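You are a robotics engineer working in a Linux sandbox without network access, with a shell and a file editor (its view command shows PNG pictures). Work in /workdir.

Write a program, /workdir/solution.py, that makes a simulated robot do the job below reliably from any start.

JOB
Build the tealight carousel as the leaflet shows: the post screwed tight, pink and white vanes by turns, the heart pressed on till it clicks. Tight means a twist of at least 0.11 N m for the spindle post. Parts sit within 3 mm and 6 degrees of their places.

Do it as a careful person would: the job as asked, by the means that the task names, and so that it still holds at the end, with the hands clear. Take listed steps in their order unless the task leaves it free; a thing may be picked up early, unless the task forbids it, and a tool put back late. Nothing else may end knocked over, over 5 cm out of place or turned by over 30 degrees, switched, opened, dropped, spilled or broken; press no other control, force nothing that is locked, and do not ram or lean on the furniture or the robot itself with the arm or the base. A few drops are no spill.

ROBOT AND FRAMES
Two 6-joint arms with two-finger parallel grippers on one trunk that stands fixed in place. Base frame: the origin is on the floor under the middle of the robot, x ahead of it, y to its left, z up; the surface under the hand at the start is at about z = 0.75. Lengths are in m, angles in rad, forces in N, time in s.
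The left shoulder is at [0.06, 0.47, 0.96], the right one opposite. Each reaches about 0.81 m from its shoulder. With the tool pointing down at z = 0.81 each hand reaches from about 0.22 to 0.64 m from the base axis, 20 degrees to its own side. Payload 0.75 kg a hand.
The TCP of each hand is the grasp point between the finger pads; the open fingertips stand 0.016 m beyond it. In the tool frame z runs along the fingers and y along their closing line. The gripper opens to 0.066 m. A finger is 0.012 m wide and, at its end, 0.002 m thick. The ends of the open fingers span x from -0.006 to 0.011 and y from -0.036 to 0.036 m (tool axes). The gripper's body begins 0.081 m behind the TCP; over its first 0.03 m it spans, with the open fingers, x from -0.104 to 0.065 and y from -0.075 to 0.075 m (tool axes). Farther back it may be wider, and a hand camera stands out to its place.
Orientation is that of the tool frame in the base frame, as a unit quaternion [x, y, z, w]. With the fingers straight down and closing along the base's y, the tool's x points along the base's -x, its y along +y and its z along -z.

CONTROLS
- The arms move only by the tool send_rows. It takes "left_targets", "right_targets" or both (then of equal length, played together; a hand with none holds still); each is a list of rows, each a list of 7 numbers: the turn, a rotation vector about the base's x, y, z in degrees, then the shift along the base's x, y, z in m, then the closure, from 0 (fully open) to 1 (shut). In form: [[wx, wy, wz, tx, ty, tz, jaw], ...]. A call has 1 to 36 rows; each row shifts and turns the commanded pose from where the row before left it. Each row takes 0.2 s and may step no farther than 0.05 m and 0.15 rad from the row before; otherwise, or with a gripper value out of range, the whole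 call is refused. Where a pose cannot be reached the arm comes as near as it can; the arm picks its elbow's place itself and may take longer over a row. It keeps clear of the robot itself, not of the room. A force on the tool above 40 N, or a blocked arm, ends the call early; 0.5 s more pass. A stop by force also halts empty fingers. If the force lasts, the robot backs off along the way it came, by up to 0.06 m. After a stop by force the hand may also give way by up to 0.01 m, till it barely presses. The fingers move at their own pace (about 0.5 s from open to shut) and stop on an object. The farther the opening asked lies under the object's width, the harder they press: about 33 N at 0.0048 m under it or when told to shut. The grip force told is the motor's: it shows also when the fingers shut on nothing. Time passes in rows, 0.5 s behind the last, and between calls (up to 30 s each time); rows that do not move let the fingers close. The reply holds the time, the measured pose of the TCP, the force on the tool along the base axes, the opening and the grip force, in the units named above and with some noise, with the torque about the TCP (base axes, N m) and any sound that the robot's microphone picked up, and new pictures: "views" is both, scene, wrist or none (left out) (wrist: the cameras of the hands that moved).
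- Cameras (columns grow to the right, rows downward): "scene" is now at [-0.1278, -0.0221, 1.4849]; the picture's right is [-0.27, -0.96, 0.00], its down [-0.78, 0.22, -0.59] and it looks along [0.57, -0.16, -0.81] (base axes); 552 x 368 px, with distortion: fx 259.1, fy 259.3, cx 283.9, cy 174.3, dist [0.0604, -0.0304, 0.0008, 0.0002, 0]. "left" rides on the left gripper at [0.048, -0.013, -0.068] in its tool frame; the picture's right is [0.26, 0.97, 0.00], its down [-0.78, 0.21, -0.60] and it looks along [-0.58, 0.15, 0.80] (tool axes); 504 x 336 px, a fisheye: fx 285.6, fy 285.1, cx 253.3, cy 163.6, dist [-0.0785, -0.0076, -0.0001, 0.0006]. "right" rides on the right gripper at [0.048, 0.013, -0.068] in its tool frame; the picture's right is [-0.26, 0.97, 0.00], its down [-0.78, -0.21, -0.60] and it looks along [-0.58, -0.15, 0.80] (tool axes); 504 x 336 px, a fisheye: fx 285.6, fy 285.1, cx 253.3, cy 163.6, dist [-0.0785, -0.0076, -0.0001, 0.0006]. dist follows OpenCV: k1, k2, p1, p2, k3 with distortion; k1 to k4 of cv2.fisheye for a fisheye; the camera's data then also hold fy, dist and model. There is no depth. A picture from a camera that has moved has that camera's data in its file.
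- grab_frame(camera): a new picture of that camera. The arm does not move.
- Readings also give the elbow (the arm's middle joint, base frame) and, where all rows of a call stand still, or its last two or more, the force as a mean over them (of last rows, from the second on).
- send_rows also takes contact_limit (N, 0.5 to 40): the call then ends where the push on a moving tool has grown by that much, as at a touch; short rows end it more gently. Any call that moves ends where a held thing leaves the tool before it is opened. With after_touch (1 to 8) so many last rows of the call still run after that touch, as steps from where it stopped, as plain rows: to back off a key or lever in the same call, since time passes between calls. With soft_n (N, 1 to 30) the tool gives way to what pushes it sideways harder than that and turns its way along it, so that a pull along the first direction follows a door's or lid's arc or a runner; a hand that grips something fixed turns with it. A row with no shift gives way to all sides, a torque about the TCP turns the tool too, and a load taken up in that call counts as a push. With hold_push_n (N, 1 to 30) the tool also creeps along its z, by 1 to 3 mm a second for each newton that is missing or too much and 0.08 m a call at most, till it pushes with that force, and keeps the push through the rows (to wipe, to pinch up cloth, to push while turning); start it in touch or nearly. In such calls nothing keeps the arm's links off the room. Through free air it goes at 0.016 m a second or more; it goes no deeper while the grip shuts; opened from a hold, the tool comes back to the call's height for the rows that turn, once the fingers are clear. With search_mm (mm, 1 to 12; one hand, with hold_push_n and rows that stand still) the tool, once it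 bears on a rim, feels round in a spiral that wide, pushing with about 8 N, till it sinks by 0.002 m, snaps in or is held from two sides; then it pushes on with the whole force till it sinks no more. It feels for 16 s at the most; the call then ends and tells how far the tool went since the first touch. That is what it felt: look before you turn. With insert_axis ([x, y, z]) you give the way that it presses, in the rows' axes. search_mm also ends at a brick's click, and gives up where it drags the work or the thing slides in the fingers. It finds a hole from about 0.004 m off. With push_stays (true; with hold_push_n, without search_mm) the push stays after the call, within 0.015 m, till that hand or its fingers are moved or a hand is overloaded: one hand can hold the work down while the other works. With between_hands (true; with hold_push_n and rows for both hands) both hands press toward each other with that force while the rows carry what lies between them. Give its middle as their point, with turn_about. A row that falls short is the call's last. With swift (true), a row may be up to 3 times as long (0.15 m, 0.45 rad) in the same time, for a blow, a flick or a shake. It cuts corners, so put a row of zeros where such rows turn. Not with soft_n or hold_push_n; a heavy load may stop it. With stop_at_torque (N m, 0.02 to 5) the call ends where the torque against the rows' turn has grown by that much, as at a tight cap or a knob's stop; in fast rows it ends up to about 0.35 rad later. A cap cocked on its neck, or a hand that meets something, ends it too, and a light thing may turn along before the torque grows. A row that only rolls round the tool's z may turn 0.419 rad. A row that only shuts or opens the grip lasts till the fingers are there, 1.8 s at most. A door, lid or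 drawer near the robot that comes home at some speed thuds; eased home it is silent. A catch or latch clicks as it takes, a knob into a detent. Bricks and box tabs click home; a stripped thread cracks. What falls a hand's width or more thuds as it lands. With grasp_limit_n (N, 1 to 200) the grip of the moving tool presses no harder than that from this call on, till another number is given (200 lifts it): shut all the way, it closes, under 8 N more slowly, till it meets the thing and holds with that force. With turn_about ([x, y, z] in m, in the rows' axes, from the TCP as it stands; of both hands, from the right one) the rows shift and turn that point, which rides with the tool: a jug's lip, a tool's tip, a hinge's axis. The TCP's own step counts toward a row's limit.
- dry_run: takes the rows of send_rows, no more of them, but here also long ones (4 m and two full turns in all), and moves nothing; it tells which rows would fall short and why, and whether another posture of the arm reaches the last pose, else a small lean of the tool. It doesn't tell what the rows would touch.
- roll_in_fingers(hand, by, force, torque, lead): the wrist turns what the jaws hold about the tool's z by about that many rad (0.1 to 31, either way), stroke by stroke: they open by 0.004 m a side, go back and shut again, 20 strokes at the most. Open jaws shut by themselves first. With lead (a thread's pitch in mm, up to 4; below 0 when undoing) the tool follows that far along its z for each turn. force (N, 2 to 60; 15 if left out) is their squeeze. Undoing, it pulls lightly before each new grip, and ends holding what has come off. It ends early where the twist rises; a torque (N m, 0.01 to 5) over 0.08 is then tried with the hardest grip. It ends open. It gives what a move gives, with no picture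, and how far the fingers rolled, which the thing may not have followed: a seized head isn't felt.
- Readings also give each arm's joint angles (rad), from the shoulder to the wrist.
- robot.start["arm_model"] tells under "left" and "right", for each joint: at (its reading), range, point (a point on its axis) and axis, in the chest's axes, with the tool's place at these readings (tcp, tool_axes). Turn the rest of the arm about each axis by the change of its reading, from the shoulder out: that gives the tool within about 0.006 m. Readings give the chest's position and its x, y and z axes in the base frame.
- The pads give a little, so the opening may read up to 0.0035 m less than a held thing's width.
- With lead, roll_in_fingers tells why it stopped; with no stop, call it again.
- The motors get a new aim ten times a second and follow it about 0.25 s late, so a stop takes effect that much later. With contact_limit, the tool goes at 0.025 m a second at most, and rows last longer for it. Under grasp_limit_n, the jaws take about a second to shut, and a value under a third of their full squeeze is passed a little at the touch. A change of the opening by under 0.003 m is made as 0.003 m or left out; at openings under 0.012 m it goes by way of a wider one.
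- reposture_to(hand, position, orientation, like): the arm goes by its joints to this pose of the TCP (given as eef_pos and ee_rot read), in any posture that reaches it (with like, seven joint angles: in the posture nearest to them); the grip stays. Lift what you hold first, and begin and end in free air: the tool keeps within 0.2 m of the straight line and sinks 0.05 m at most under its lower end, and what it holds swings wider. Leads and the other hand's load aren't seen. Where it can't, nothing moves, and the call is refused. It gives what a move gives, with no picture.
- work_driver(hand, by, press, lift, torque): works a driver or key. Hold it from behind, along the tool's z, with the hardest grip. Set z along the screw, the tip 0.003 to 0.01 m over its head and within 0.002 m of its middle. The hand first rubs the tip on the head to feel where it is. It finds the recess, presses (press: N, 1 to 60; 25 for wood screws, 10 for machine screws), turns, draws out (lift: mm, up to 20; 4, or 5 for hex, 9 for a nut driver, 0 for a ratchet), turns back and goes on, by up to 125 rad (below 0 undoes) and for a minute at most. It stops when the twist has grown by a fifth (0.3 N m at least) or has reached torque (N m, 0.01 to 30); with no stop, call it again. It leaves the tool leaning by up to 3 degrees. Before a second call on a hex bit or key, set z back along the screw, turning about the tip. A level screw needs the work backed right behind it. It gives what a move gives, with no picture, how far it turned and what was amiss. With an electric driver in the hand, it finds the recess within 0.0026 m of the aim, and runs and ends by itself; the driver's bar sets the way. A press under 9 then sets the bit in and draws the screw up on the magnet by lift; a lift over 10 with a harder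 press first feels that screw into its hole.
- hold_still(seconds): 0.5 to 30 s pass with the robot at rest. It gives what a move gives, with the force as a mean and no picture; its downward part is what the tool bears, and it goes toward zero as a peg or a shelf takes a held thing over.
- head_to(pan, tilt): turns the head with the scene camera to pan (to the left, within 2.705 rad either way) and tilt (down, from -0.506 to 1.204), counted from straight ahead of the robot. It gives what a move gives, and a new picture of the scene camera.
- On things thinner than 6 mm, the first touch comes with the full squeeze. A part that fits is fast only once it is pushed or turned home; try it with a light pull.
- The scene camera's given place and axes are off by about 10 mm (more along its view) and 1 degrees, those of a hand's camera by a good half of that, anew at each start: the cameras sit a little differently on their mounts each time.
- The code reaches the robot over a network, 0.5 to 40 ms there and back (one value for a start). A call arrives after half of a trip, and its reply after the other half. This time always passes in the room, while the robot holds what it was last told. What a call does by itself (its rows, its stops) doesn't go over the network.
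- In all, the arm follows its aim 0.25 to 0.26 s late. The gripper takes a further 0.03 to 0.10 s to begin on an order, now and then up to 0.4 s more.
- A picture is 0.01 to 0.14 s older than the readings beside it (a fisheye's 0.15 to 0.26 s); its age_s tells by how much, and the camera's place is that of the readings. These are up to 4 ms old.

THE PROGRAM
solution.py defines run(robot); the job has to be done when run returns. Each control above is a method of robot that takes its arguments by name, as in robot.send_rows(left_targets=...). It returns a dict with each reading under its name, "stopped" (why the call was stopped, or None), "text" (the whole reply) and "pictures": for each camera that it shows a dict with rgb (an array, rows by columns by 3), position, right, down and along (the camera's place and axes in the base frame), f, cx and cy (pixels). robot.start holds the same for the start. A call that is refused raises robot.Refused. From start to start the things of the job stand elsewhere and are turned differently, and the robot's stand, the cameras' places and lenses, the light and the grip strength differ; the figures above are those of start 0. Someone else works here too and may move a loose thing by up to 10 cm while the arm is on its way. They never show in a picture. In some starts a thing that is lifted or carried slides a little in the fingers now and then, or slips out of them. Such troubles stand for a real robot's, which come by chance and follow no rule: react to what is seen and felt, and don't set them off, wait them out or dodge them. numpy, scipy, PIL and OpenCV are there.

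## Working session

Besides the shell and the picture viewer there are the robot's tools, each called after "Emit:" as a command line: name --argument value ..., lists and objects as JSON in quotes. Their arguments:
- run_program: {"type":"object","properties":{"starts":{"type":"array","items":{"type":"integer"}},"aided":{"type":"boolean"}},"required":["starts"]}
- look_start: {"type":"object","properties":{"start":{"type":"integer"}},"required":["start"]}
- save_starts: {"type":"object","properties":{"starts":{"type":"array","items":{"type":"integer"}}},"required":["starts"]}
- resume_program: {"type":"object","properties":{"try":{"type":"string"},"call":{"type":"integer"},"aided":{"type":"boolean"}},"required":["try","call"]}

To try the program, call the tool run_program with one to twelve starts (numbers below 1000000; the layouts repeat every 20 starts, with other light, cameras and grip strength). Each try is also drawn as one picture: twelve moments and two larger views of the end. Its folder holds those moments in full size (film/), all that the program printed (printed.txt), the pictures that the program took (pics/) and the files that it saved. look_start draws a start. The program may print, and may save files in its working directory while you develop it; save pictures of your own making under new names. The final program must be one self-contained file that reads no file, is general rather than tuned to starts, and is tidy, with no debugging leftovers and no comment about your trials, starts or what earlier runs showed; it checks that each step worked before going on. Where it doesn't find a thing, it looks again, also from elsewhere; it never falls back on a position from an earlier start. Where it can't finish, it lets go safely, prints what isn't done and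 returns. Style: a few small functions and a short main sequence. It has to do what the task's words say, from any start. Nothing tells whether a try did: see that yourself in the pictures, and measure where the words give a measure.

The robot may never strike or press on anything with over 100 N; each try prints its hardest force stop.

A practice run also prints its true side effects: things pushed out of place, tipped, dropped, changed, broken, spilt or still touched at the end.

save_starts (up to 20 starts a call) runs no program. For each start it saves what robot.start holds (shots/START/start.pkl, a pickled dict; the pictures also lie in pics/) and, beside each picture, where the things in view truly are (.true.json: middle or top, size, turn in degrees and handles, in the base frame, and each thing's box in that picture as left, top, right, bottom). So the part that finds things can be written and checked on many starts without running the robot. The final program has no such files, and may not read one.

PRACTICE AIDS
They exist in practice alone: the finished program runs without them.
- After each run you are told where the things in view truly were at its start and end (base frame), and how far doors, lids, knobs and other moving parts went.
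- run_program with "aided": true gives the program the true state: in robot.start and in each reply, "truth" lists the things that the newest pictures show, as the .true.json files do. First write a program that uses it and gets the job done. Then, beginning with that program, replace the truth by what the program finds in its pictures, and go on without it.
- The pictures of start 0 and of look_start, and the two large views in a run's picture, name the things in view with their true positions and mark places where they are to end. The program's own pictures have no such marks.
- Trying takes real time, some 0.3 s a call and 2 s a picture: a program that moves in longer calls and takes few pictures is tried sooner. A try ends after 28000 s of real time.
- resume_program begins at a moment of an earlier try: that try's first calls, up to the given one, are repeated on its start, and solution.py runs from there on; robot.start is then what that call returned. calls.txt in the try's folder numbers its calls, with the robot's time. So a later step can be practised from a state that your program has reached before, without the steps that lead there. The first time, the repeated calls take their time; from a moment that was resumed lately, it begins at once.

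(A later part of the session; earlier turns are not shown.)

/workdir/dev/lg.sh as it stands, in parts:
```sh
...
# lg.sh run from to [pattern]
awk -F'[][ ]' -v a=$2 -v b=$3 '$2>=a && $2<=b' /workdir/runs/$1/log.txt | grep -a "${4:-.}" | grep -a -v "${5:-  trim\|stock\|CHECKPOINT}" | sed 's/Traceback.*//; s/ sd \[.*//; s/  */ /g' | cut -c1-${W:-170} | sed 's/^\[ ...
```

```bash
cd /workdir; cat src/i_steps.py; cat dev/driver.py dev/wrap.py dev/build.py
```

```text
# ---------------------------------------------------------------- the leaflet's steps

POST_SET, POST_HOME = shift(z=28.8 * MM), shift(z=21.5 * MM)
HUB_HOME, HEART_HOME = shift(z=97.7 * MM), shift(z=24.1 * MM)


def vacant(base, seats, parts):
    return [seat for seat in seats if all(np.linalg.norm((base.pose @ seat - part.pose)[:3, 3]) > 0.01 for part in parts)]


def engage(cell, name, base, seats, depth, choose=None):
    """Brings a part of this name into the mouth of a seat, unless one was left there. Returns it, still held, and the seat."""
    for part in cell.loose(name):
        if part.begun:
            take_hold(cell, part, part.begun)
            return part, part.begun.to
    part, carry = prepare(cell, name, seats)
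    seat = choose(carry.to) if choose else inverse(base.pose) @ carry.to
    pick(cell, part, carry)
    insert(cell, part, base, seat, depth)
    return part, seat


def seat_tealight(cell):
    """Lets a tealight go just over a ring. One that catches on the ring is taken up and aimed more to its low side."""
    rings = vacant(cell.plinth, RINGS, cell.fitted("tealight"))
    tealight, carry = prepare(cell, "tealight", [cell.plinth.pose @ ring @ yaw for ring in rings for yaw in about(0, 20)])
    seat = inverse(cell.plinth.pose) @ carry.to
    pick(cell, tealight, carry)
    hover(cell, tealight, cell.plinth, seat, 6.4 * MM)
    above, higher = shift(z=8.5 * MM) @ seat, carry.grasp._replace(tool=shift(z=3.5 * MM) @ carry.grasp.tool)
    for _ in range(5):
        align(cell, tealight, cell.plinth, above, 0.45)
        if leave(cell, tealight, cell.plinth, seat):
            return
        above = shift(*5.5 * MM * tealight.at[:2, 2]) @ above
        close_in(tealight, carry.arm, higher, tealight.pose @ higher.tool)
        carry.arm.line(shift(z=0.012) @ carry.arm.pose, free=False)
    raise Trouble("the tealight does not sit in its ring")


def stand_post(cell):
    post, seat = engage(cell, "post", cell.plinth, [cell.plinth.pose @ POST_SET @ yaw for yaw in about(0, 15)], 4.5 * MM)
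    push_home(cell, post, cell.plinth, seat)


def arc(arm, centre, hold, start, end):
    """The joint angles that take a hold round an upright axis."""
    azimuths = np.linspace(start, end, int(abs(end - start) / 6) + 2)[1:]
    return [arm.calibration.joints(pose(centre) @ turn("z", azimuth) @ hold) for azimuth in azimuths]


def window(arm, centre, hold, widest=60):
    """The first and last azimuth at which the arm can keep a hold round an upright axis."""
    azimuths = heading(centre - arm.shoulder) + np.arange(-widest, widest + 1, 5)
    fair = azimuths[strain(arm.calibration.rough_joints(np.array([pose(centre) @ turn("z", a) @ hold for a in azimuths]))) < 3]
    return (fair[0], fair[-1]) if len(fair) else (0, 0)


COLLAR = pinches((2, 0, 81), 24.2, LEVEL, [45])[0]


def stroke(cell, arm, post, start, end, force, look=False):
    """Goes back with open fingers, measures the post if asked to, grips its collar and turns it."""
    arm.grip(COLLAR.width + 12 * MM)
    views = cell.look(arm) if look else []
    arm.swing(arc(arm, post.pose[:3, 3], COLLAR.tool, heading(arm.pose[:3, 2]), start))
    if look:
        views += cell.look(arm)
        insist(cell, views, cell.plinth, SLACK["plinth"])
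        insist(cell, views, post, SLACK["post"])
    centre = post.pose[:3, 3]
    arm.trim(pose(centre) @ turn("z", start) @ COLLAR.tool, TIP, (1.2, 2), 2)
    arm.grip(0, force)
    if abs(arm.gap - COLLAR.width) > 3 * MM or arm.reply[arm.side + "_gripper_force"] < force - 5:
        raise Trouble("the fingers do not hold the post")
    note("  stroke", force, arm.reply[arm.side + "_gripper_force"], post.at[:3, 3] * 1000, arm.gap, truth(cell, "post"), truth(cell, "plinth"))  # dev
    arm.swing(arc(arm, centre, COLLAR.tool, start, end), free=False, rest=False)


def screw_post(cell):
    """Runs the post down with a light grip till it sinks no more, then tightens it with a grip that slips at about 0.2 N m."""
    post = cell.fitted("post")[0]
    arm = max(cell.arms.values(), key=lambda arm: np.ptp(window(arm, post.pose[:3, 3], COLLAR.tool)))
    end, start = window(arm, post.pose[:3, 3], COLLAR.tool)
    middle, height = (start + end) / 2, np.inf
    cell.park(cell.other(arm))
    arm.grip(COLLAR.width + 12 * MM)
    tool = pose(post.pose[:3, 3]) @ turn("z", middle) @ COLLAR.tool
    cell.travel(arm, tool @ shift(z=-0.04))
    arm.line(tool)
    for _ in range(10):
        stroke(cell, arm, post, start, end, 7, look=True)
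        if height - 0.5 * MM < post.at[2, 3] < POST_HOME[2, 3] + MM:
            break
        height = post.at[2, 3]
        for _ in range(int(380 / (start - end))):
            stroke(cell, arm, post, start, end, 7)
    else:
        raise Trouble("the post does not screw down")
    for _ in range(2):
        stroke(cell, arm, post, middle + 20, middle - 20, 20)
    back_off(arm)
    note("SCREWED", truth(cell, "post"), truth(cell, "plinth"))  # dev
    checkpoint(cell, "screwed")  # dev


def set_hub(cell):
    """The hub is set so that a hole faces each arm as nearly as can be."""
    post = cell.fitted("post")[0]
    between = turn("z", np.mean([heading(post.middle - arm.shoulder) for arm in cell.arms.values()]))
    hub, seat = engage(cell, "hub", post, [pose(post.pose[:3, 3]) @ HUB_HOME @ between @ yaw for yaw in about(30, 60)], 39.5 * MM)
    push_home(cell, hub, post, seat)


PUSHERS = [turn("z", -0.2 * skew) @ pose([-0.07, 0, 0.008]) @ aim(skew, 45) @ pose(-TIP) for skew in (0, -22, 22)]


def spin(cell, hub, degrees):
    """Turns the rotor by up to so many degrees, by pushing a vane with the shut fingertips. Returns whether one was in reach."""
    way, centre, options = np.sign(degrees), hub.pose[:3, 3], []
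    for pusher, arm, vane in itertools.product(PUSHERS, cell.arms.values(), cell.fitted(*VANE_NAMES)):
        first, last = window(arm, centre, pusher, 75)
        gap = wrap(heading(-vane.pose[:3, 0]) - 30 * way)
        start = np.clip(gap, first - 5, last + 5)
        if abs(start - gap) < 5:
            options.append((min(abs(degrees) + 14, way * ((last if way > 0 else first) - start)), arm, pusher, start))
    reach, arm, pusher, start = max(options, key=lambda option: option[0], default=(0, None, None, 0))
    if reach < 18:
        return False
    cell.park(cell.other(arm))
    arm.grip(0)
    tool, end = pose(centre) @ turn("z", start) @ pusher, start + way * reach
    cell.travel(arm, tool @ shift(z=-0.055))
    arm.line(tool)
    arm.swing([q for q in arc(arm, centre, pusher, start, end) for _ in range(2)] + arc(arm, centre, pusher, end, end - 10 * way))
    hub.put(pose(centre) @ turn("z", way * (reach - 14)) @ pose(-centre) @ hub.pose, hub.on)
    arm.line(arm.pose @ shift(z=-0.055))
    arm.grip(OPEN)
    note("spun", arm.side, degrees, start, reach, heading(hub.pose[:3, 0]))  # dev
    watch(cell, arm, hub.middle, [1, 0, 0], nearest=0.2)
    find_rotor(cell, cell.look(arm), hub)
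    note("spun to", heading(hub.pose[:3, 0]), truth(cell, "hub"))  # dev
    checkpoint(cell, "spun")  # dev
    return True


def find_rotor(cell, views, hub):
    """Finds out how the rotor stands, by its vanes first and then by the hub."""
    yaws = np.array([turn("z", yaw) for yaw in sorted(range(-51, 52, 3), key=abs)])
    scores = sum(coverage(views, part.shape, hub.pose @ yaws @ part.at) for part in cell.parts if part.on is hub)
    hub.at = hub.at @ yaws[np.argmax(scores)]
    insist(cell, views, hub, SLACK["hub"])


def vane_seats(cell, centre):
    """Where a vane sits when it points at a shoulder: there the pushes of that arm do not turn the hub."""
    return [pose(centre) @ turn("z", heading(arm.shoulder - centre)) @ SOCKETS[0] for arm in cell.arms.values()]


def present(cell, hub, holes, seat):
    """Turns the rotor till one of the holes stands near the seat, always keeping a vane on the near side to turn it by."""
    def effort(option):
        if not vanes or abs(option[1]) < 16:
            return abs(option[1])
        pushed = np.r_[np.linspace(-30 * np.sign(option[1]), option[1] - 16 * np.sign(option[1]), 90), option[1]]
        farthest = np.abs(wrap(pushed[:, None] + [heading(-vane.pose[:3, 0]) for vane in vanes])).min(1).max()
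        return abs(option[1]) + 100 * max(farthest - 100, 0)

    vanes = cell.fitted(*VANE_NAMES)
    for _ in range(9):
        ways = [wrap(heading(seat[:3, 0]) - heading((hub.pose @ hole)[:3, 0])) for hole in holes]
        hole, way = min(((hole, way + more) for hole, way in zip(holes, ways) for more in (0, 360, -360)), key=effort)
        if not vanes or abs(way) < 16 or not spin(cell, hub, way):
            return hole
    raise Trouble("the rotor does not stay where it is turned")


def fit_vane(cell, name):
    """Pink vanes go into every other hole, white ones into the rest."""
    hub, vanes = cell.fitted("hub")[0], cell.fitted(*VANE_NAMES)
    holes = vacant(hub, SOCKETS, vanes)
    if vanes and name == "pink vane":
        holes = [hole for hole in holes if abs(angle(hole[:3, 0], vanes[0].at[:3, 0]) - 120) < 30]
    vane, hole = engage(cell, name, hub, vane_seats(cell, hub.pose[:3, 3]), 13 * MM, partial(present, cell, hub, holes))
    push_home(cell, vane, hub, hole)


def heart_seats(cell, centre):
    return [pose(centre) @ pose(rotation=cell.plinth.pose[:3, :3]) @ HEART_HOME @ yaw for yaw in about(90, 180)]


def press_heart(cell):
    """Presses the heart on ever harder till it clicks, and checks that it is down once the fingers are off it."""
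    hub = cell.fitted("hub")[0]
    for arm in cell.arms.values():
        arm.clicked = False
    heart, seat = engage(cell, "heart", hub, heart_seats(cell, hub.pose[:3, 3]), 15 * MM)
    arm = heart.on
    for _ in range(3):
        bear_down(heart, (2, 5, 8, 11, 13, 15, 17, 20), lambda: arm.clicked)
        if leave(cell, heart, hub, seat, within=1.1 if arm.clicked else 0.5):
            return
        arm.clicked = False
        close_in(heart, arm, heart.grasp, heart.pose @ heart.grasp.tool)
    raise Trouble("the heart does not click home")


def make_room(cell):
    """Moves aside the vanes and the heart where the growing carousel would keep the hands from them."""
    centre = (cell.plinth.pose @ POST_HOME @ HUB_HOME)[:3, 3]
    for part in cell.loose(*LAST_PARTS):
        goals = (heart_seats if part.kind.name == "heart" else vane_seats)(cell, centre)
        for _ in range(3):
            if plan(cell, part, goals) or not free_up(cell, part):
                break
exec(open('/workdir/dev/wrap.py').read())
_run = run
PEND = {}
def inject(n):
    """emulated slips: the fingers open in mid carry"""
    global pick
    rng = np.random.default_rng(n); _pick = pick; _send = Arm.send
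    def pick(cell, part, carry):
        PEND.clear()
        if rng.random() < DROP.get(part.kind.name.split()[-1], 0):
            PEND.update(part=part, phase=rng.choice([1, 2, 3], p=[0.3, 0.5, 0.2]), count=0)
        _pick(cell, part, carry)
    def send(self, commands, **options):
        if PEND and PEND['part'].on is self and len(commands) > 3 and not options:
            PEND['count'] += 1
            if PEND['count'] == PEND['phase']:
                part, phase = PEND['part'], PEND['phase']; PEND.clear()
                k = max(1, int(len(commands) * rng.uniform(0.3, 1)))
                _send(self, commands[:k]); jaw = self.jaw
                at = part.middle * 1000
                self.jaw = max(0, 1 - (self.gap + 0.01) / OPEN); _send(self, [self.command] * 4)
                self.jaw = jaw; _send(self, [self.command] * 4)
                self.relax()
                note('DROPPED', part.kind.name, 'phase', phase, at, 'gap', self.gap)
                raise Trouble('it slipped out')
        return _send(self, commands, **options)
    Arm.send = send
_find_parts = find_parts
def find_parts(views, known):
    found = _find_parts(views, known)
    pickle.dump(([(v.key, v.pose, [(round(s.gapmm), a) for s, a in v.screens if hasattr(s, 'gapmm')]) for v in views],
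                 [(p.kind.name, p.pose, p.fitted) for p in known], [(p.kind.name, p.pose) for p in found], ROBOT.last.get('truth')), open('stock_%d.pkl' % ROBOT.n, 'wb'))
    return found
_take_stock = take_stock
MISSING = [0]
class Enough(Exception): pass
def take_stock(cell):
    _take_stock(cell)
    if len(cell.parts) < 14:
        note('MISSING', [k.name for k in KINDS.values() if sum(p.kind is k for p in cell.parts) < k.count])
        MISSING[0] += 1
        if DROP and MISSING[0] > 1: raise Enough
def run(robot):
    n = int(os.getcwd().split('start')[-1])
    if n in SHORT:
        STEPS[:] = STEPS[4:8] + STEPS[-1:]
    if DROP: inject(n)
    try: _run(Rec(robot))
    except Enough: print('gave up')
    note('END', [(t['name'], np.round(t['centre'], 4).tolist(), t['yaw'], t['tilt']) for t in ROBOT.last.get('truth', [])])
exec(open('/workdir/dev/lib.py').read())
T0=time.time()
def log(*a): print(*a,file=open('log.txt','a'))
ROBOT=None
def note(*a):
    log('[%d %.0fs %.0fr]'%(ROBOT.n,ROBOT.last['time'],time.time()-T0),*[np.round(x,2) if isinstance(x,np.ndarray) else (round(x,4) if isinstance(x,float) else x) for x in a])
NS=[0]
import traceback
def show(cell,views,part,found,shape):
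    NS[0]+=1; os.makedirs('fits',exist_ok=True); d=difference(found.pose,part.pose)
    note('   fit %03d'%NS[0],part.kind.name,'sup %.2f n %d'%(found.support,found.count),d[:3]*1000,np.degrees(d[3:]).round(1),'sd',np.sqrt(np.diag(found.doubt))[:3]*1000)
    scr=[(BOARD,np.eye(4))]+[(p.shape,p.pose) for p in cell.parts if p is not part]
    if views: pickle.dump(([(v.key,v.pose,[(round(s.gapmm),a) for s,a in v.screens if hasattr(s,'gapmm')]) for v in views],part.kind.name,part.pose,found.pose,[(p.kind.name,p.pose) for p in cell.parts if p is not part]),open('fits/%03d.pkl'%NS[0],'wb'))
    if views: cv2.imwrite('fits/%03d.jpg'%NS[0],np.hstack([draw(v,[(shape,found.pose)],3,(480,400),scr) for v in sorted(views,key=lambda v:np.linalg.norm(v.pose[:3,3]-part.middle)*(len(views)>4))[:4]]))
class Rec:
    """counts calls and keeps the replies"""
    def __init__(s,robot,n=0):
        global ROBOT; ROBOT=s
        s.r=robot; s.start=robot.start; s.Refused=robot.Refused; s.n=n; s.last=robot.start; s.truth={}
    def __getattr__(s,k):
        if k.startswith('__'): raise AttributeError(k)
        f=getattr(s.r,k)
        def g(*a,**kw):
            s.n+=1; r=f(*a,**kw)
            if 'time' in r: s.last=r
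            if k=='send_rows': pickle.dump((s.n,kw,{x:y for x,y in r.items() if x not in('pictures','text')}),open('calls.pkl','ab'))
            if r.get('stopped'): note('STOPPED',r['stopped'])
            for key in r:
                if 'heard' in key and r[key]: note('SOUND',key,r[key])
            return r
        return g
def checkpoint(cell,name=''):
    A={h:({k:v for k,v in a.__dict__.items() if k not in('robot','calibration','reply')},a.calibration.__dict__) for h,a in cell.arms.items()}
    P=[(p.kind.name,p.at,p.on and (p.on.side if p.held else cell.parts.index(p.on)),p.fitted,p.grasp) for p in cell.parts]
    P=[x[:4]+(x[4] and tuple(x[4]),) for x in P]
    pickle.dump((ROBOT.n,inverse(cell.base),A,P),open('ck_%d.pkl'%ROBOT.n,'wb')); note('CHECKPOINT',name)
def restore(robot,path):
    n,board,A,P=pickle.load(open(path,'rb')); cell=Cell.__new__(Cell); cell.robot=Rec(robot,n) if robot else None; cell.base=inverse(board); cell.arms={}
    for h,(a,c) in A.items():
        arm=cell.arms[h]=Arm.__new__(Arm); arm.__dict__.update(a); arm.robot=cell.robot; arm.reply=robot and robot.start
        arm.clicked=False; arm.mishaps=getattr(arm,'mishaps',[])
        if not hasattr(arm,'stray'): arm.stray=np.zeros(6); arm.unsure=np.pad(arm.unsure,((0,0),(0,1),(0,1)))
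        arm.calibration=Calibration.__new__(Calibration); arm.calibration.__dict__.update(c)
    cell.parts=[]
    cell.parts=[Part(KINDS[x[0]],x[1]) for x in P]; cell.plinth=cell.parts[0]
    for p,(k,at,h,f,g) in zip(cell.parts,P): p.on=cell.parts[h] if isinstance(h,int) else cell.arms.get(h); p.fitted=f; p.grasp=g and Grasp(*g)
    return cell
def truth(cell,name,reply=None):
    """true poses (board frame needs plinth centre) of things of that name in the last reply"""
    return [(t['centre'],t['yaw'],t['tilt']) for t in (reply or ROBOT.last).get('truth',[]) if name in t['name']]
def named(cell,name): return [p for p in cell.parts if p.kind.name==name]
def said(arm): return [l for l in arm.reply['text'].split('\n') if not l.startswith(('left_','right_','left joints','right joints','chest','head','time'))]
_hs=hand_shape
def hand_shape(g): s=_hs(g); s.gapmm=g; return s
_vi=View.__init__
def _vi2(self,picture,*a): _vi(self,picture,*a); self.key=(np.round(picture['position'],4).tolist(),int(picture['rgb'].sum()))
View.__init__=_vi2
def load_fit(d,k):
    V,name,prior,found,others=pickle.load(open(d+'/fits/%03d.pkl'%k,'rb')); out=[]; J={f:json.load(open(f)) for f in glob.glob(d+'/pics/*t.json')}
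    for key,at,hands in V:
        for f,j in J.items():
            if np.allclose(j['position'],key[0],atol=2e-4):
                rgb=cv2.imread(f[:-4]+'png')[...,::-1].copy()
                if int(rgb.sum())==key[1]: out.append(View(dict(j,rgb=rgb),at,[(hand_shape(g),a) for g,a in hands])); break
    return out,KINDS[name],prior,found,[(BOARD,np.eye(4))]+[(KINDS[n].shape,a) for n,a in others]
import glob,ast,builtins,sys,re
src=''.join(open(f).read() for f in sorted(glob.glob('/workdir/src/*.py')))
out=''.join(l for l in src.splitlines(True) if not l.rstrip().endswith('# dev'))
open('/workdir/final.py','w').write(out)
t=ast.parse(out); defined=set(dir(builtins)); used={}
for n in ast.walk(t):
    if isinstance(n,(ast.FunctionDef,ast.ClassDef)): defined.add(n.name)
    elif isinstance(n,ast.arg): defined.add(n.arg)
    elif isinstance(n,ast.alias): defined.add(n.asname or n.name)
    elif isinstance(n,ast.ExceptHandler) and n.name: defined.add(n.name)
    elif isinstance(n,ast.Name): (used.setdefault(n.id,0) if isinstance(n.ctx,ast.Load) else defined.add(n.id))
    elif isinstance(n,ast.Attribute): used.setdefault('.'+n.attr,0)
print('undefined',[u for u in used if u[0]!='.' and u not in defined])
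print('unused',[d for d in defined-set(dir(builtins)) if d not in used and '.'+d not in used and not d.startswith('_') and d!='run'])
print(len(out.splitlines()),'lines; longest',max(map(len,out.splitlines())))
```

```bash
cd /workdir; cp /tmp/solution_039.py solution.py; for d in runs/03[4-9]_*; do n=$(grep -c "Trouble" $d/printed.txt); [ "$n" != 0 ] && { echo "== $d"; grep Trouble $d/printed.txt | cut -c1-150 | uniq -c | head -12; }; done; ls runs/039_start74; sed -n 1,30p runs/039_start85/printed.txt | cut -c1-300
```

```text
== runs/039_start74
      1 Trouble with the heart pressed on: the right arm was stopped in row 9 (right hand): the held thing left the tool; the commanded pose is now the measur
      5 Trouble with the heart pressed on: the fingers missed the heart
      1 Trouble with the heart pressed on: the heart is not where it should be
      1 Trouble with the heart pressed on: there is no room to put the heart down
== runs/039_start84
      1 Trouble with the hub on the spindle: the hub is not where it should be
== runs/039_start85
      1 Trouble with a tealight in its ring: the tealight is not where it should be
      1 Trouble with the heart pressed on: the heart or the hub is not where it should be
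calls.txt
film
film.png
pics
printed.txt
solution.py
Trouble with a tealight in its ring: the tealight is not where it should be
Trouble with the heart pressed on: the heart or the hub is not where it should be
The carousel is built.
```

```bash
cd /workdir; for d in runs/03[3-8]_*; do [ -f $d/log.txt ] && n=$(grep -c "TROUBLE" $d/log.txt) && [ "$n" != 0 ] && { echo "== $d"; grep -E "TROUBLE|DROPPED|MISSING" $d/log.txt | cut -c1-110 | sed 's/Traceback.*//' | head -14; }; done
```

```text
== runs/033_start41
[120 282s 351r] TROUBLE the fingers do not hold the post 
== runs/033_start42
[112 237s 275r] TROUBLE the fingers do not hold the post 
[208 491s 577r] TROUBLE the fingers do not hold the post 
== runs/033_start44
[299 681s 878r] TROUBLE the fingers do not hold the post 
[511 1170s 1526r] TROUBLE no vane is in reach to turn the rotor by 
[798 1760s 2155r] TROUBLE the white vane is not where it should be 
[904 1960s 2364r] TROUBLE the right arm was stopped in row 5 (right hand): the force on the tool passed its li
[995 2172s 2576r] TROUBLE the white vane is not where it should be 
[1242 2672s 3082r] TROUBLE the white vane is not where it should be 
[1381 2934s 3327r] TROUBLE the white vane is not where it should be 
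[1461 3090s 3486r] TROUBLE the right arm was stopped in row 10 (right hand): the held thing left the tool; the
== runs/033_start45
[471 1087s 1469r] TROUBLE the pink vane is not where it should be 
[655 1449s 1859r] TROUBLE the pink vane or the hub is not where it should be 
[709 1552s 1966r] TROUBLE the hub is not where it should be 
[749 1636s 2041r] TROUBLE the hub is not where it should be 
[790 1737s 2130r] TROUBLE the hub is not where it should be 
[828 1810s 2199r] TROUBLE the hub is not where it should be 
[869 1898s 2275r] TROUBLE the hub is not where it should be 
[909 1979s 2356r] TROUBLE the hub is not where it should be 
[947 2053s 2430r] TROUBLE the hub is not where it should be 
[988 2140s 2498r] TROUBLE the hub is not where it should be 
[1028 2220s 2568r] TROUBLE the hub is not where it should be 
[1068 2306s 2645r] TROUBLE the hub is not where it should be 
[1108 2401s 2732r] TROUBLE the hub is not where it should be 
[1146 2481s 2809r] TROUBLE the hub is not where it should be 
== runs/034_start48
[144 277s 275r] TROUBLE the tealight does not sit in its ring 
== runs/034_start49
[93 203s 215r] TROUBLE the tealight does not sit in its ring 
[203 431s 438r] TROUBLE the tealight does not sit in its ring 
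[270 581s 598r] TROUBLE the tealight does not sit in its ring 
== runs/034_start50
[537 1222s 1449r] TROUBLE the right arm was stopped in row 6 (right hand): the held thing left the tool; the c
== runs/034_start51
[160 299s 298r] TROUBLE the tealight does not sit in its ring 
[852 1864s 2277r] TROUBLE the white vane is not where it should be ~~~~~^^^^^^ |   File "/workdir/src/i_steps.
[929 2018s 2448r] TROUBLE the left arm finds no free way e 178, in fit_vane |     vane, hole = engage(cell, na
== runs/034_start52
[137 250s 245r] TROUBLE the tealight does not sit in its ring 
[204 379s 377r] TROUBLE the tealight does not sit in its ring 
[260 494s 476r] TROUBLE the fingers missed the tealight 
[734 1583s 1829r] TROUBLE the fingers missed the pink vane ^^ |   File "/workdir/src/i_steps.py", line 178, in
== runs/034_start53
[505 1093s 1333r] TROUBLE the fingers missed the pink vane ial(present, cell, hub, holes)) |                  
== runs/035_start54
[886 1919s 2699r] TROUBLE the white vane or the hub is not where it should be 
== runs/035_start55
[818 1649s 2566r] TROUBLE the pink vane has shifted too far in the fingers      ~~~~~~~~~~~^^^^^^ |   File "/w
== runs/035_start57
[115 223s 294r] TROUBLE the fingers missed the tealight 
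== runs/035_start59
[185 320s 409r] TROUBLE the fingers do not get round the tealight 
[241 418s 533r] TROUBLE the fingers do not get round the tealight 
[299 526s 671r] TROUBLE the fingers do not get round the tealight 
[580 1232s 1713r] TROUBLE the fingers do not get round the hub .py", line 112, in set_hub |     hub, seat = en
[784 1594s 2166r] TROUBLE the fingers do not get round the pink vane ub, holes)) |                  ~~~~~~^^^^
[936 1892s 2540r] TROUBLE the fingers do not get round the pink vane ub, holes)) |                  ~~~~~~^^^^
== runs/035_start61
[140 241s 315r] TROUBLE the tealight does not sit in its ring 
[154 264s 346r] TROUBLE the tealight has not stayed where it was put 
== runs/035_start62
[486 1088s 1501r] TROUBLE the pink vane has shifted too far in the fingers      ~~~~~~~~~~~^^^^^^ |   File "/w
[662 1455s 1969r] TROUBLE the pink vane or the hub is not where it should be 
== runs/035_start63
[838 1813s 2478r] TROUBLE the heart is not where it should be age(cell, "heart", hub, heart_seats(cell, hub.po
== runs/038_start66
[123 232s 311r] DROPPED tealight phase 2 [-35.25 -36.52  63.81] gap 0.0
[123 232s 311r] TROUBLE it slipped out le "/workdir/src/j_main.py", line 84, in build |     steps[0][1](cell) 
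[243 476s 620r] MISSING ['tealight']
[294 560s 798r] TROUBLE the tealight or the plinth is not where it should be 
[427 842s 1177r] MISSING ['tealight']
== runs/038_start67
[47 100s 149r] TROUBLE the tealight is not where it should be 
[537 1143s 1766r] DROPPED pink vane phase 3 [-129.41  200.94   26.21] gap 0.0
[537 1143s 1766r] TROUBLE it slipped out ats) |                   ~~~~~~~^^^^^^^^^^^^^^^^^^^ |   File "/workdi
[596 1263s 1922r] DROPPED pink vane phase 3 [-128.05 -318.79   14.  ] gap 0.009
[596 1263s 1922r] TROUBLE it slipped out ats) |                   ~~~~~~~^^^^^^^^^^^^^^^^^^^ |   File "/workdi
[997 2092s 3226r] DROPPED heart phase 2 [-13.44 -35.52 277.12] gap 0.0
[997 2092s 3226r] TROUBLE it slipped out dir/src/i_steps.py", line 22, in engage |     insert(cell, part, base
[1038 2175s 3333r] TROUBLE no grasp takes a heart to its place 
[1154 2415s 3647r] MISSING ['heart']
[1154 2415s 3647r] TROUBLE a heart is missing 
[1194 2496s 3772r] TROUBLE no grasp takes a heart to its place 
[1272 2671s 4025r] TROUBLE no grasp takes a heart to its place 
[1312 2758s 4143r] TROUBLE no grasp takes a heart to its place 
[1352 2854s 4266r] TROUBLE no grasp takes a heart to its place 
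== runs/038_start68
[113 217s 312r] TROUBLE the right arm was stopped in row 8 (right hand): the held thing left the tool; the com
[169 361s 498r] TROUBLE the left hand finds no place to look from 
[292 599s 817r] TROUBLE the tealight is not where it should be 
[336 698s 962r] TROUBLE the tealight is not where it should be 
[382 804s 1101r] TROUBLE the tealight is not where it should be 
[437 915s 1244r] TROUBLE the tealight is not where it should be 
[505 1058s 1438r] TROUBLE the tealight is not where it should be 
[609 1283s 1725r] TROUBLE the tealight is not where it should be 
[686 1446s 1946r] TROUBLE the tealight or the plinth is not where it should be 
[754 1589s 2141r] TROUBLE the tealight is not where it should be 
[825 1730s 2329r] TROUBLE the tealight is not where it should be 
[894 1876s 2527r] TROUBLE the tealight is not where it should be 
[966 2022s 2723r] DROPPED tealight phase 2 [ 34.97  41.67 103.8 ] gap 0.0
[966 2022s 2723r] TROUBLE it slipped out le "/workdir/src/j_main.py", line 84, in build |     steps[0][1](cell
== runs/038_start69
[106 208s 305r] TROUBLE the tealight is not where it should be 
[435 1026s 1613r] TROUBLE the right hand finds no place to look from ge(cell, "hub", post, [pose(post.pose[:3,
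[503 1170s 1808r] DROPPED hub phase 2 [ -0.64   0.14 198.53] gap 0.0
[503 1170s 1808r] TROUBLE it slipped out dir/src/i_steps.py", line 22, in engage |     insert(cell, part, base
[624 1442s 2163r] MISSING ['hub']
[624 1442s 2163r] TROUBLE a hub is missing 
[744 1691s 2507r] MISSING ['hub']
== runs/038_start70
[436 974s 1548r] DROPPED pink vane phase 2 [   7.59 -131.84  125.6 ] gap 0.0
[436 974s 1548r] TROUBLE it slipped out dir/src/i_steps.py", line 22, in engage |     insert(cell, part, base,
[496 1098s 1699r] DROPPED pink vane phase 2 [-72.16 291.18  74.17] gap 0.0
[496 1098s 1699r] TROUBLE it slipped out ^^^^^^^^^^ |   File "/workdir/src/i_steps.py", line 19, in engage |  
[551 1205s 1825r] DROPPED pink vane phase 1 [-126.29  244.9    47.26] gap 0.0
[551 1205s 1825r] TROUBLE it slipped out ) |     ~~~~^^^^^^^^^^^^^^^^^^^ |   File "solution.py", line 13, in p
[631 1376s 2051r] DROPPED pink vane phase 1 [109.58 273.89  33.87] gap 0.0
[631 1376s 2051r] TROUBLE it slipped out ) |     ~~~~^^^^^^^^^^^^^^^^^^^ |   File "solution.py", line 13, in p
[692 1497s 2207r] DROPPED pink vane phase 2 [-130.05  318.84   86.46] gap 0.0
[692 1497s 2207r] TROUBLE it slipped out ^^^^^^^^^^ |   File "/workdir/src/i_steps.py", line 19, in engage |  
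[869 1885s 2806r] TROUBLE no grasp takes a pink vane to its place 
[909 1989s 2951r] TROUBLE no grasp takes a pink vane to its place 
[947 2074s 3065r] TROUBLE no grasp takes a pink vane to its place 
[987 2169s 3198r] TROUBLE no grasp takes a pink vane to its place 
== runs/038_start71
[228 410s 600r] DROPPED post phase 1 [ 88.93 151.24 109.79] gap 0.005
[228 410s 600r] TROUBLE it slipped out ) |     ~~~~^^^^^^^^^^^^^^^^^^^ |   File "solution.py", line 13, in pic
[286 516s 749r] DROPPED post phase 2 [ 65.1   97.69 119.4 ] gap 0.0048
[286 516s 749r] TROUBLE it slipped out dir/src/i_steps.py", line 22, in engage |     insert(cell, part, base, 
[406 777s 1129r] MISSING ['post']
[406 777s 1129r] TROUBLE a post is missing 
[526 1029s 1458r] MISSING ['post']
== runs/038_start72
[44 90s 143r] TROUBLE the tealight is not where it should be 
[98 227s 322r] DROPPED tealight phase 1 [-154.28  140.23   32.45] gap 0.0005
[98 227s 322r] TROUBLE it slipped out     ~~~~^^^^^^^^^^^^^^^^^^^^^^^ |   File "solution.py", line 13, in pick
[240 519s 721r] DROPPED tealight phase 1 [-151.95  140.51   61.09] gap 0.0
[240 519s 721r] TROUBLE it slipped out     ~~~~^^^^^^^^^^^^^^^^^^^^^^^ |   File "solution.py", line 13, in pic
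[759 1755s 2670r] DROPPED white vane phase 3 [-43.32 -36.57 167.18] gap 0.0
[759 1755s 2670r] TROUBLE it slipped out kdir/src/h_skills.py", line 237, in insert |     hover(cell, part, ba
[891 2038s 3099r] DROPPED white vane phase 2 [-33.68  79.16 249.29] gap 0.0
[891 2038s 3099r] TROUBLE it slipped out dir/src/i_steps.py", line 22, in engage |     insert(cell, part, base
[999 2252s 3409r] DROPPED white vane phase 2 [ 21.41 129.18 176.06] gap 0.0
[999 2252s 3409r] TROUBLE it slipped out dir/src/i_steps.py", line 22, in engage |     insert(cell, part, base
[1126 2521s 3835r] DROPPED white vane phase 1 [-20.52 136.25  60.68] gap 0.0
[1126 2521s 3835r] TROUBLE it slipped out ) |     ~~~~^^^^^^^^^^^^^^^^^^^ |   File "solution.py", line 13, in 
[1217 2705s 4111r] DROPPED white vane phase 2 [ 35.39 209.16 121.57] gap 0.0
== runs/038_start73
[241 435s 633r] DROPPED white vane phase 3 [ 109.44 -199.63   33.07] gap 0.0
[241 435s 633r] TROUBLE it slipped out                               ~~~~~~~^^^^^^^^^^^^ |   File "/workdir/sr
[567 1174s 1820r] DROPPED pink vane phase 1 [-130.84  211.63   54.77] gap 0.0
[567 1174s 1820r] TROUBLE it slipped out ) |     ~~~~^^^^^^^^^^^^^^^^^^^ |   File "solution.py", line 13, in p
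[658 1347s 2058r] DROPPED pink vane phase 1 [ -34.46 -171.28   69.98] gap 0.0
[658 1347s 2058r] TROUBLE it slipped out ) |     ~~~~^^^^^^^^^^^^^^^^^^^ |   File "solution.py", line 13, in p
[766 1553s 2375r] DROPPED pink vane phase 3 [ -12.67 -321.31   30.71] gap 0.0
[766 1553s 2375r] TROUBLE it slipped out ats) |                   ~~~~~~~^^^^^^^^^^^^^^^^^^^ |   File "/workdi
[821 1691s 2572r] DROPPED pink vane phase 1 [-125.59 -316.16   60.7 ] gap 0.0
[821 1691s 2572r] TROUBLE it slipped out ) |     ~~~~^^^^^^^^^^^^^^^^^^^ |   File "solution.py", line 13, in p
[930 1930s 2915r] DROPPED pink vane phase 2 [-130.27 -321.13   49.4 ] gap 0.0
[930 1930s 2915r] TROUBLE it slipped out ^^^^^^^^^^ |   File "/workdir/src/i_steps.py", line 19, in engage |  
[1007 2111s 3158r] DROPPED pink vane phase 2 [ -52.1  -163.98  142.58] gap 0.0
[1007 2111s 3158r] TROUBLE it slipped out dir/src/i_steps.py", line 22, in engage |     insert(cell, part, bas
```

```bash
cd /workdir; grep -n -B14 "TROUBLE the right arm" runs/038_start68/log.txt | cut -c1-220 | head -40; grep END runs/038_start68/log.txt | cut -c1-1500; echo; grep -n -B12 "TROUBLE the right arm" runs/034_start50/log.txt | cut -c1-220 | head -40;  for n in 66 69 70 71; do grep END runs/038_start$n/log.txt | cut -c1-1500; done; ls runs/038_start68 | head -50
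```

```text
99-[100 194s 279r]        reg right 0.92 377 [-0.2  -0.97 -0.36]
100-[100 194s 279r]    fit 022 tealight sup 1.00 n 50 [-1.95  1.36  1.26] [-1.   0.5 -0.1] sd [0.71 0.49 0.65]
101-[103 200s 289r]        reg right 0.65 416 [ 0.78 -0.18 -0.07]
102-[103 200s 289r]    fit 023 tealight sup 1.00 n 50 [ 0.93 -2.5   0.12] [2.5 0.4 0. ] sd [0.24 0.56 0.55]
103-[103 200s 289r]    fit 024 tealight sup 0.71 n 100 [ 0.91  1.4  -1.78] [ 0.2 -1.3 -0.2] sd [0.2  0.16 0.15]
104-[105 204s 293r]       trim [ 0.5  -0.93  1.12] [ 0.   0.5 -1.1]
105-[106 205s 295r]       trim [-1.52  0.69  0.83] [ 3.   0.8 -2.9]
106-[107 207s 297r]       trim [-0.81 -0.6  -1.47] [ 0.9  0.6 -2.4]
107-[108 208s 298r]       trim [-0.29 -0.7  -0.86] [ 2.2  0.6 -1.1]
108-[109 209s 300r] gripped tealight right 0.0367 0.038 12.9 [-0.87  1.89  1.38 -0.95  0.77 -5.87]
109-[111 213s 305r]        reg right 0.66 368 [ 0.37 -0.31 -0.38]
110-[111 213s 306r]    fit 025 tealight sup 0.94 n 63 [0.04 0.17 0.72] [-1.4  0.6 -0. ] sd [0.18 0.42 0.31]
111-[112 216s 311r] STOPPED stopped in row 8 (right hand): the held thing left the tool; the commanded pose is now the measured one
112-[113 217s 312r]     relax [ 0.01  0.04 -0.17 -0.01  0.64  0.03] [-1.2 -0.6 -0.2] [-5.  -3.7 -1.2]
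113:[113 217s 312r] TROUBLE the right arm was stopped in row 8 (right hand): the held thing left the tool; the commanded pose is now the measured one ^^^^^^^^^^^^^^^^^^^^^^^^^^^^^^^^^^^^^^^ |   File "/workdir/src/h_skill
[1203 2523s 3359r] END [('pink tealight', [0.502, -0.027, 0.786], -46.0, 0), ('pink tealight', [0.578, -0.103, 0.786], 118.0, 0), ('pink tealight', [0.502, -0.103, 0.786], -141.0, 0), ('pink tealight', [0.578, -0.028, 0.786], -25.0, 158), ('rotor hub', [0.696, -0.372, 0.767], -113.0, 16), ('pink vane', [0.506, -0.235, 0.78], 0.0, 2), ('white vane', [0.55, 0.126, 0.77], -35.0, 75), ('pink vane', [0.567, 0.192, 0.77], -172.0, 75), ('white vane', [0.581, -0.306, 0.766], -95.0, 40), ('pink vane', [0.458, -0.389, 0.766], -161.0, 40), ('white vane', [0.565, 0.299, 0.763], 32.0, 50), ('spindle post', [0.63, 0.085, 0.828], -90.0, 0), ('heart finial', [0.563, -0.187, 0.767], 84.0, 95), ('carousel plinth', [0.54, -0.065, 0.775], -90.0, 0), ('carousel kit board', [0.52, -0.065, 0.764], -90.0, 0), ('carousel leaflet', [0.819, -0.08, 0.883], -90.0, 0)]

407-[515 1167s 1388r] CHECKPOINT spun
408-[523 1192s 1416r] spun left -46.287 6.3954 56.287 170.1174
409-[525 1197s 1422r]    fit 112 hub sup 0.90 n 193 [-0.37 -0.94  0.09] [ 0.6 -0.4  0.1] sd [0.14 0.42 0.34]
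410-[525 1197s 1422r] spun to 173.1806 [([0.49, 0.035, 0.887], 113.0, 1)]
411-[525 1197s 1422r] CHECKPOINT spun
412-[529 1206s 1432r]    fit 113 pink vane sup 0.97 n 149 [-0.62 -0.58  1.69] [0.7 1.3 0.3] sd [0.67 0.51 0.9 ]
413-[532 1214s 1440r]    fit 114 pink vane sup 0.91 n 95 [ 0.85  0.41 -0.96] [-0.1 -0.7 -0.4] sd [0.59 0.2  0.58]
414-[532 1214s 1440r]    fit 115 pink vane sup 0.94 n 244 [-0.17  0.06 -0.04] [-0.1  0.3  0.1] sd [0.12 0.13 0.22]
415-[534 1217s 1443r]       trim [-0.7   0.86  0.21] [ 5.7  3.2 -2.8]
416-[535 1219s 1445r]       trim [ 0.51  0.91 -0.09] [-6.  -3.4  0.2]
417-[536 1220s 1446r] gripped pink vane right 0.0095 0.0096 26.7 [-0.37 -1.28  0.35 -5.26  2.4   1.78]
418-[537 1222s 1449r] STOPPED stopped in row 6 (right hand): the held thing left the tool; the commanded pose is now the measured one
419:[537 1222s 1449r] TROUBLE the right arm was stopped in row 6 (right hand): the held thing left the tool; the commanded pose is now the measured one e "/workdir/src/h_skills.py", line 81, in pick |     carry.arm.line(
[427 842s 1177r] END [('pink tealight', [0.528, 0.073, 0.786], -91.0, 0), ('pink tealight', [0.36, -0.079, 0.77], 57.0, 0), ('pink tealight', [0.451, 0.073, 0.786], 40.0, 0), ('pink tealight', [0.451, -0.004, 0.786], 36.0, 0), ('rotor hub', [0.58, -0.301, 0.768], -13.0, 0), ('pink vane', [0.47, -0.103, 0.77], -172.0, 75), ('white vane', [0.402, 0.233, 0.77], 8.0, 9), ('pink vane', [0.551, 0.309, 0.77], 85.0, 75), ('white vane', [0.456, -0.197, 0.78], 0.0, 2), ('pink vane', [0.481, -0.291, 0.77], 86.0, 75), ('white vane', [0.468, 0.36, 0.77], -48.0, 75), ('spindle post', [0.58, 0.185, 0.828], -90.0, 0), ('heart finial', [0.623, 0.11, 0.767], 38.0, 95), ('carousel plinth', [0.49, 0.035, 0.775], -90.0, 0), ('carousel kit board', [0.47, 0.035,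 0.764], -90.0, 0), ('carousel leaflet', [0.775, 0.021, 0.883], -94.0, 0)]
[744 1691s 2507r] END [('pink tealight', [0.452, 0.048, 0.786], 171.0, 0), ('pink tealight', [0.528, 0.123, 0.786], -72.0, 0), ('pink tealight', [0.452, 0.124, 0.786], 90.0, 0), ('pink tealight', [0.528, 0.047, 0.786], -64.0, 0), ('rotor hub', [0.49, 0.085, 0.887], 34.0, 1), ('pink vane', [0.456, -0.085, 0.78], 0.0, 2), ('white vane', [0.456, 0.255, 0.78], 0.0, 2), ('pink vane', [0.454, 0.333, 0.766], -43.0, 40), ('white vane', [0.456, -0.147, 0.78], 0.0, 2), ('pink vane', [0.403, -0.219, 0.775], -34.0, 27), ('white vane', [0.482, 0.48, 0.761], -32.0, 75), ('spindle post', [0.49, 0.085, 0.849], -104.0, 0), ('heart finial', [0.6, -0.249, 0.767], 25.0, 95), ('carousel plinth', [0.49, 0.085, 0.775], -90.0, 0), ('carousel leaflet', [0.78, 0.019, 0.883], -86.0, 0), ('carousel kit board', [0.47, 0.085, 0.764], -90.0, 0)]
[1280 2930s 4235r] END [('pink tealight', [0.452, -0.003, 0.786], 5.0, 0), ('pink tealight', [0.452, 0.073, 0.786], -79.0, 0), ('pink tealight', [0.528, 0.074, 0.786], -27.0, 0), ('pink tealight', [0.528, -0.003, 0.786], -157.0, 0), ('rotor hub', [0.491, 0.035, 0.887], 14.0, 2), ('pink vane', [0.451, 0.076, 0.895], 134.0, 5), ('white vane', [0.456, 0.205, 0.78], 0.0, 2), ('pink vane', [0.474, -0.02, 0.896], -106.0, 4), ('white vane', [0.446, -0.287, 0.77], -114.0, 75), ('pink vane', [0.465, -0.076, 0.771], -146.0, 170), ('white vane', [0.508, 0.35, 0.77], 74.0, 75), ('spindle post', [0.491, 0.035, 0.849], -84.0, 0), ('heart finial', [0.621, -0.197, 0.767], -69.0, 95)]
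[526 1029s 1458r] END [('pink tealight', [0.528, -0.052, 0.786], 69.0, 0), ('pink tealight', [0.452, -0.053, 0.786], -101.0, 0), ('pink tealight', [0.452, 0.023, 0.786], 122.0, 0), ('pink tealight', [0.528, 0.023, 0.786], -2.0, 0), ('rotor hub', [0.552, -0.179, 0.768], -40.0, 0), ('pink vane', [0.427, -0.131, 0.77], 19.0, 75), ('white vane', [0.459, 0.146, 0.771], -176.0, 82), ('pink vane', [0.456, 0.217, 0.78], 0.0, 2), ('white vane', [0.421, -0.266, 0.778], -25.0, 27), ('pink vane', [0.395, -0.359, 0.77], 42.0, 75), ('white vane', [0.4, 0.306, 0.77], 179.0, 75), ('spindle post', [0.472, 0.123, 0.771], -87.0, 90), ('heart finial', [0.528, -0.287, 0.767], 28.0, 95), ('carousel plinth', [0.49, -0.015, 0.775], -90.0, 0), ('carousel kit board', [0.47, -0.015, 0.764], -90.0, 0), ('carousel leaflet', [0.781, -0.06, 0.883], -90.0, 0)]
calls.pkl
calls.txt
ck_1085.pkl
ck_113.pkl
ck_1203.pkl
ck_152.pkl
ck_169.pkl
ck_184.pkl
ck_260.pkl
ck_285.pkl
ck_292.pkl
ck_330.pkl
ck_336.pkl
ck_376.pkl
ck_382.pkl
ck_41.pkl
ck_422.pkl
ck_437.pkl
ck_453.pkl
ck_491.pkl
ck_505.pkl
ck_521.pkl
ck_597.pkl
ck_609.pkl
ck_625.pkl
ck_665.pkl
ck_68.pkl
ck_686.pkl
ck_702.pkl
ck_740.pkl
ck_754.pkl
ck_770.pkl
ck_810.pkl
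ck_825.pkl
ck_841.pkl
ck_881.pkl
ck_894.pkl
ck_910.pkl
ck_948.pkl
ck_96.pkl
ck_966.pkl
film
film.png
fits
log.txt
pics
printed.txt
solution.py
stock_1009.pkl
stock_1049.pkl
```

```bash
cd /workdir; sed -n '114,400p' runs/038_start68/log.txt | grep -v "reg \|trim\|relax" | cut -c1-330 | sed 's/Traceback.*//; s/|.*//' | head -60
```

```text
[113 217s 312r] CHECKPOINT trouble
[152 304s 415r]    fit 026 plinth sup 0.79 n 8811 [-0.2   0.35  0.1 ] [ 0.  -0.   0.1] sd [0.06 0.06 0.06]
[152 304s 439r] stock 0 14 [('post', [90.0, 150.0], np.float32(0.75)), ('hub', [155.0, -307.0], np.float32(0.65)), ('heart', [22.0, -122.0], np.float32(0.8)), ('pink vane', [28.0, 256.0], np.float32(0.93)), ('pink vane', [-34.0, -170.0], np.float32(0.94)), ('pink vane', [-83.0, -325.0], np.float32(0.89)), ('white vane', [41.0, -
[152 304s 439r] CHECKPOINT stock
[152 304s 439r] STEP a tealight in its ring
[152 304s 439r] plan tealight right True 31 gap 0.049 roll 0 [-198.81   67.77   -2.49] 0 [ 37.83 -38.32  16.64] 0
[155 332s 461r]    fit 027 tealight sup 1.00 n 50 [-2.91 -0.22  1.46] [-0.6 -0.5 -0.1] sd [0.9  0.33 0.56]
[158 339s 468r]    fit 028 tealight sup 1.00 n 50 [ 3.2  -1.37 -0.87] [0.7 0.9 0.2] sd [0.3  0.42 0.54]
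[158 339s 468r]    fit 029 tealight sup 0.83 n 100 [-0.51  1.09 -1.33] [ 1.1 -0.4  0.2] sd [0.16 0.18 0.13]
[165 349s 479r] gripped tealight right 0.0365 0.038 12.6 [-0.39 -0.27  0.4   5.4  -3.33  4.99]
[167 352s 485r]    fit 030 tealight sup 0.97 n 58 [-0.54  0.05  1.22] [-0.4  0.6 -0.1] sd [0.26 0.35 0.33]
[169 361s 498r] TROUBLE the left hand finds no place to look from 
[169 361s 498r] CHECKPOINT trouble
[172 365s 506r]    fit 031 tealight sup 0.98 n 59 [-0.71 -0.02 -0.02] [-0.   0.7  0. ] sd [0.46 0.19 0.26]
[174 373s 517r]    fit 032 tealight sup 1.00 n 58 [-0.07 -0.06 -0.13] [-0.3 -0.2  0. ] sd [0.34 0.33 0.24]
[178 379s 528r]   laying [0.09 0.08 1.27 0.44 0.8  7.06] [ 3.   1.6 -0.9]
[184 390s 541r]    fit 033 tealight sup 0.83 n 100 [ 0.23  0.39 -1.07] [ 2.4 -0.5 -0.4] sd [0.17 0.2  0.14]
[184 390s 541r] CHECKPOINT laid
[220 454s 624r]    fit 034 plinth sup 0.82 n 5681 [ 0.26 -0.16  0.02] [-0.   0.   0.1] sd [0.07 0.07 0.06]
[220 454s 631r] stock 0 13 [('post', [90.0, 150.0], np.float32(0.83)), ('hub', [156.0, -307.0], np.float32(0.7)), ('heart', [23.0, -122.0], np.float32(0.71)), ('pink vane', [28.0, 257.0], np.float32(0.94)), ('pink vane', [-82.0, -325.0], np.float32(0.89)), ('pink vane', [-34.0, -170.0], np.float32(0.93)), ('white vane', [42.0, -
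[260 537s 730r] stock 1 14 [('post', [90.0, 150.0], np.float32(0.83)), ('hub', [156.0, -307.0], np.float32(0.7)), ('heart', [23.0, -122.0], np.float32(0.71)), ('pink vane', [28.0, 257.0], np.float32(0.94)), ('pink vane', [-82.0, -325.0], np.float32(0.89)), ('pink vane', [-34.0, -170.0], np.float32(0.93)), ('white vane', [42.0, -
[260 537s 730r] CHECKPOINT stock
[260 537s 730r] STEP a tealight in its ring
[260 537s 730r] plan tealight right True 31 gap 0.049 roll 0 [-129.49 -160.05    0.08] 1 [ 38.15 -38.42  16.64] 0
[263 542s 742r]    fit 035 tealight sup 1.00 n 50 [-1.63  0.64  3.15] [-1.6 -2.2  0.1] sd [0.69 0.32 0.77]
[266 550s 750r]    fit 036 tealight sup 1.00 n 50 [ 2.65 -1.8  -1.45] [1.4 1.8 0.1] sd [0.39 0.49 0.45]
[266 550s 750r]    fit 037 tealight sup 0.73 n 100 [-0.64  1.41 -1.19] [ 1.3 -1.3 -0.2] sd [0.18 0.17 0.13]
[271 557s 758r] gripped tealight right 0.037 0.038 12.4 [ 0.05  0.52 -0.2   2.93 -2.31  0.68]
[273 560s 764r]    fit 038 tealight sup 0.94 n 64 [-0.42  0.11  1.12] [-1.1  0.8  0. ] sd [0.29 0.39 0.23]
[277 571s 778r]    fit 039 plinth sup 0.83 n 828 [-0.08  0.9  -0.  ] [ 0.  -0.  -0.1] sd [0.08 0.09 0.06]
[277 571s 778r]    fit 040 tealight sup 0.86 n 108 [ 0.16 -0.03 -0.6 ] [-0.7  0.3  0. ] sd [0.19 0.2  0.1 ]
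[277 571s 778r]   miss [ 0.23 -2.52  4.84 -0.88  0.12  0.39]
[282 577s 790r]    fit 041 plinth sup 0.82 n 824 [-0.01 -0.16 -0.01] [ 0. -0. -0.] sd [0.08 0.1  0.06]
[282 577s 790r]    fit 042 tealight sup 0.85 n 110 [-0.    0.25 -0.03] [-0.3 -0.4  0. ] sd [0.18 0.2  0.09]
[282 577s 790r]   miss [ 0.1   0.31  0.57 -0.39 -0.4   0.48]
[285 582s 799r]    fit 043 plinth sup 0.82 n 1012 [ 0.08 -0.05 -0.  ] [0.  0.  0.2] sd [0.08 0.1  0.06]
[285 582s 799r]    fit 044 tealight sup 0.77 n 132 [-0.07  0.26 -8.73] [ 0.6  1.3 -0.5] sd [0.15 0.19 0.11]
[285 582s 799r]   miss [0.02 0.56 0.34 0.21 0.85 0.  ]
[285 582s 799r] DONE tealight [ 38.2  -37.62  16.34] [([0.502, -0.027, 0.786], -46.0, 0), ([0.578, -0.103, 0.786], 118.0, 0), ([0.501, -0.103, 0.786], -141.0, 0), ([0.469, -0.174, 0.77], 93.0, 158)] [([0.54, -0.065, 0.775], -90.0, 0)]
[285 582s 799r] CHECKPOINT tealight
[285 582s 799r] STEP a tealight in its ring
[285 582s 799r] plan tealight right True 67 gap 0.049 roll 0 [ -70.81 -106.89    6.71] 20 [38.17 38.63 16.68] 0
[289 591s 809r]    fit 045 tealight sup 1.00 n 50 [-0.23  0.38 -0.18] [1.2 1.4 0.6] sd [0.4  0.9  0.61]
[292 599s 817r]    fit 046 tealight sup 0.38 n 50 [0.03 0.39 0.16] [ 0.1 -1.5 -0.6] sd [0.62 0.61 0.87]
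[292 599s 817r] TROUBLE the tealight is not where it should be 
[292 599s 817r] CHECKPOINT trouble
[330 676s 925r]    fit 047 plinth sup 0.75 n 8242 [-0.18 -0.26  0.09] [-0.  0.  0.] sd [0.06 0.06 0.06]
[330 676s 935r] stock 0 14 [('post', [90.0, 151.0], np.float32(0.72)), ('hub', [156.0, -307.0], np.float32(0.64)), ('heart', [23.0, -121.0], np.float32(0.86)), ('pink vane', [27.0, 257.0], np.float32(0.89)), ('pink vane', [-34.0, -170.0], np.float32(0.95)), ('pink vane', [-82.0, -324.0], np.float32(0.9)), ('white vane', [42.0, -
[330 676s 935r] CHECKPOINT stock
[330 676s 935r] STEP a tealight in its ring
[330 676s 935r] plan tealight right True 59 gap 0.049 roll 0 [ -70.76 -106.66    5.97] 18 [38.   38.37 16.75] 0
[333 691s 951r]    fit 048 tealight sup 1.00 n 50 [-0.2  -0.36  0.72] [ 0.4 -1.4 -0.4] sd [0.74 0.6  0.63]
[336 698s 962r]    fit 049 tealight sup 0.46 n 50 [-0.03  0.47  0.1 ] [0.8 1.2 0.5] sd [0.43 0.48 0.78]
[336 698s 962r] TROUBLE the tealight is not where it should be 
[336 698s 962r] CHECKPOINT trouble
[376 780s 1068r]    fit 050 plinth sup 0.77 n 7660 [ 0.1  -0.04 -0.17] [-0.   0.   0.1] sd [0.06 0.06 0.06]
[376 780s 1079r] stock 0 14 [('post', [90.0, 151.0], np.float32(0.66)), ('hub', [155.0, -307.0], np.float32(0.66)), ('heart', [22.0, -122.0], np.float32(0.88)), ('pink vane', [28.0, 257.0], np.float32(0.9)), ('pink vane', [-83.0, -324.0], np.float32(0.86)), ('pink vane', [-34.0, -170.0], np.float32(0.93)), ('white vane', [41.0, 
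[376 780s 1079r] CHECKPOINT stock
[376 780s 1079r] STEP a tealight in its ring
[376 780s 1079r] plan tealight right True 71 gap 0.049 roll 0 [ -71.03 -106.69    6.74] 20 [38.01 38.42 16.57] 0
```

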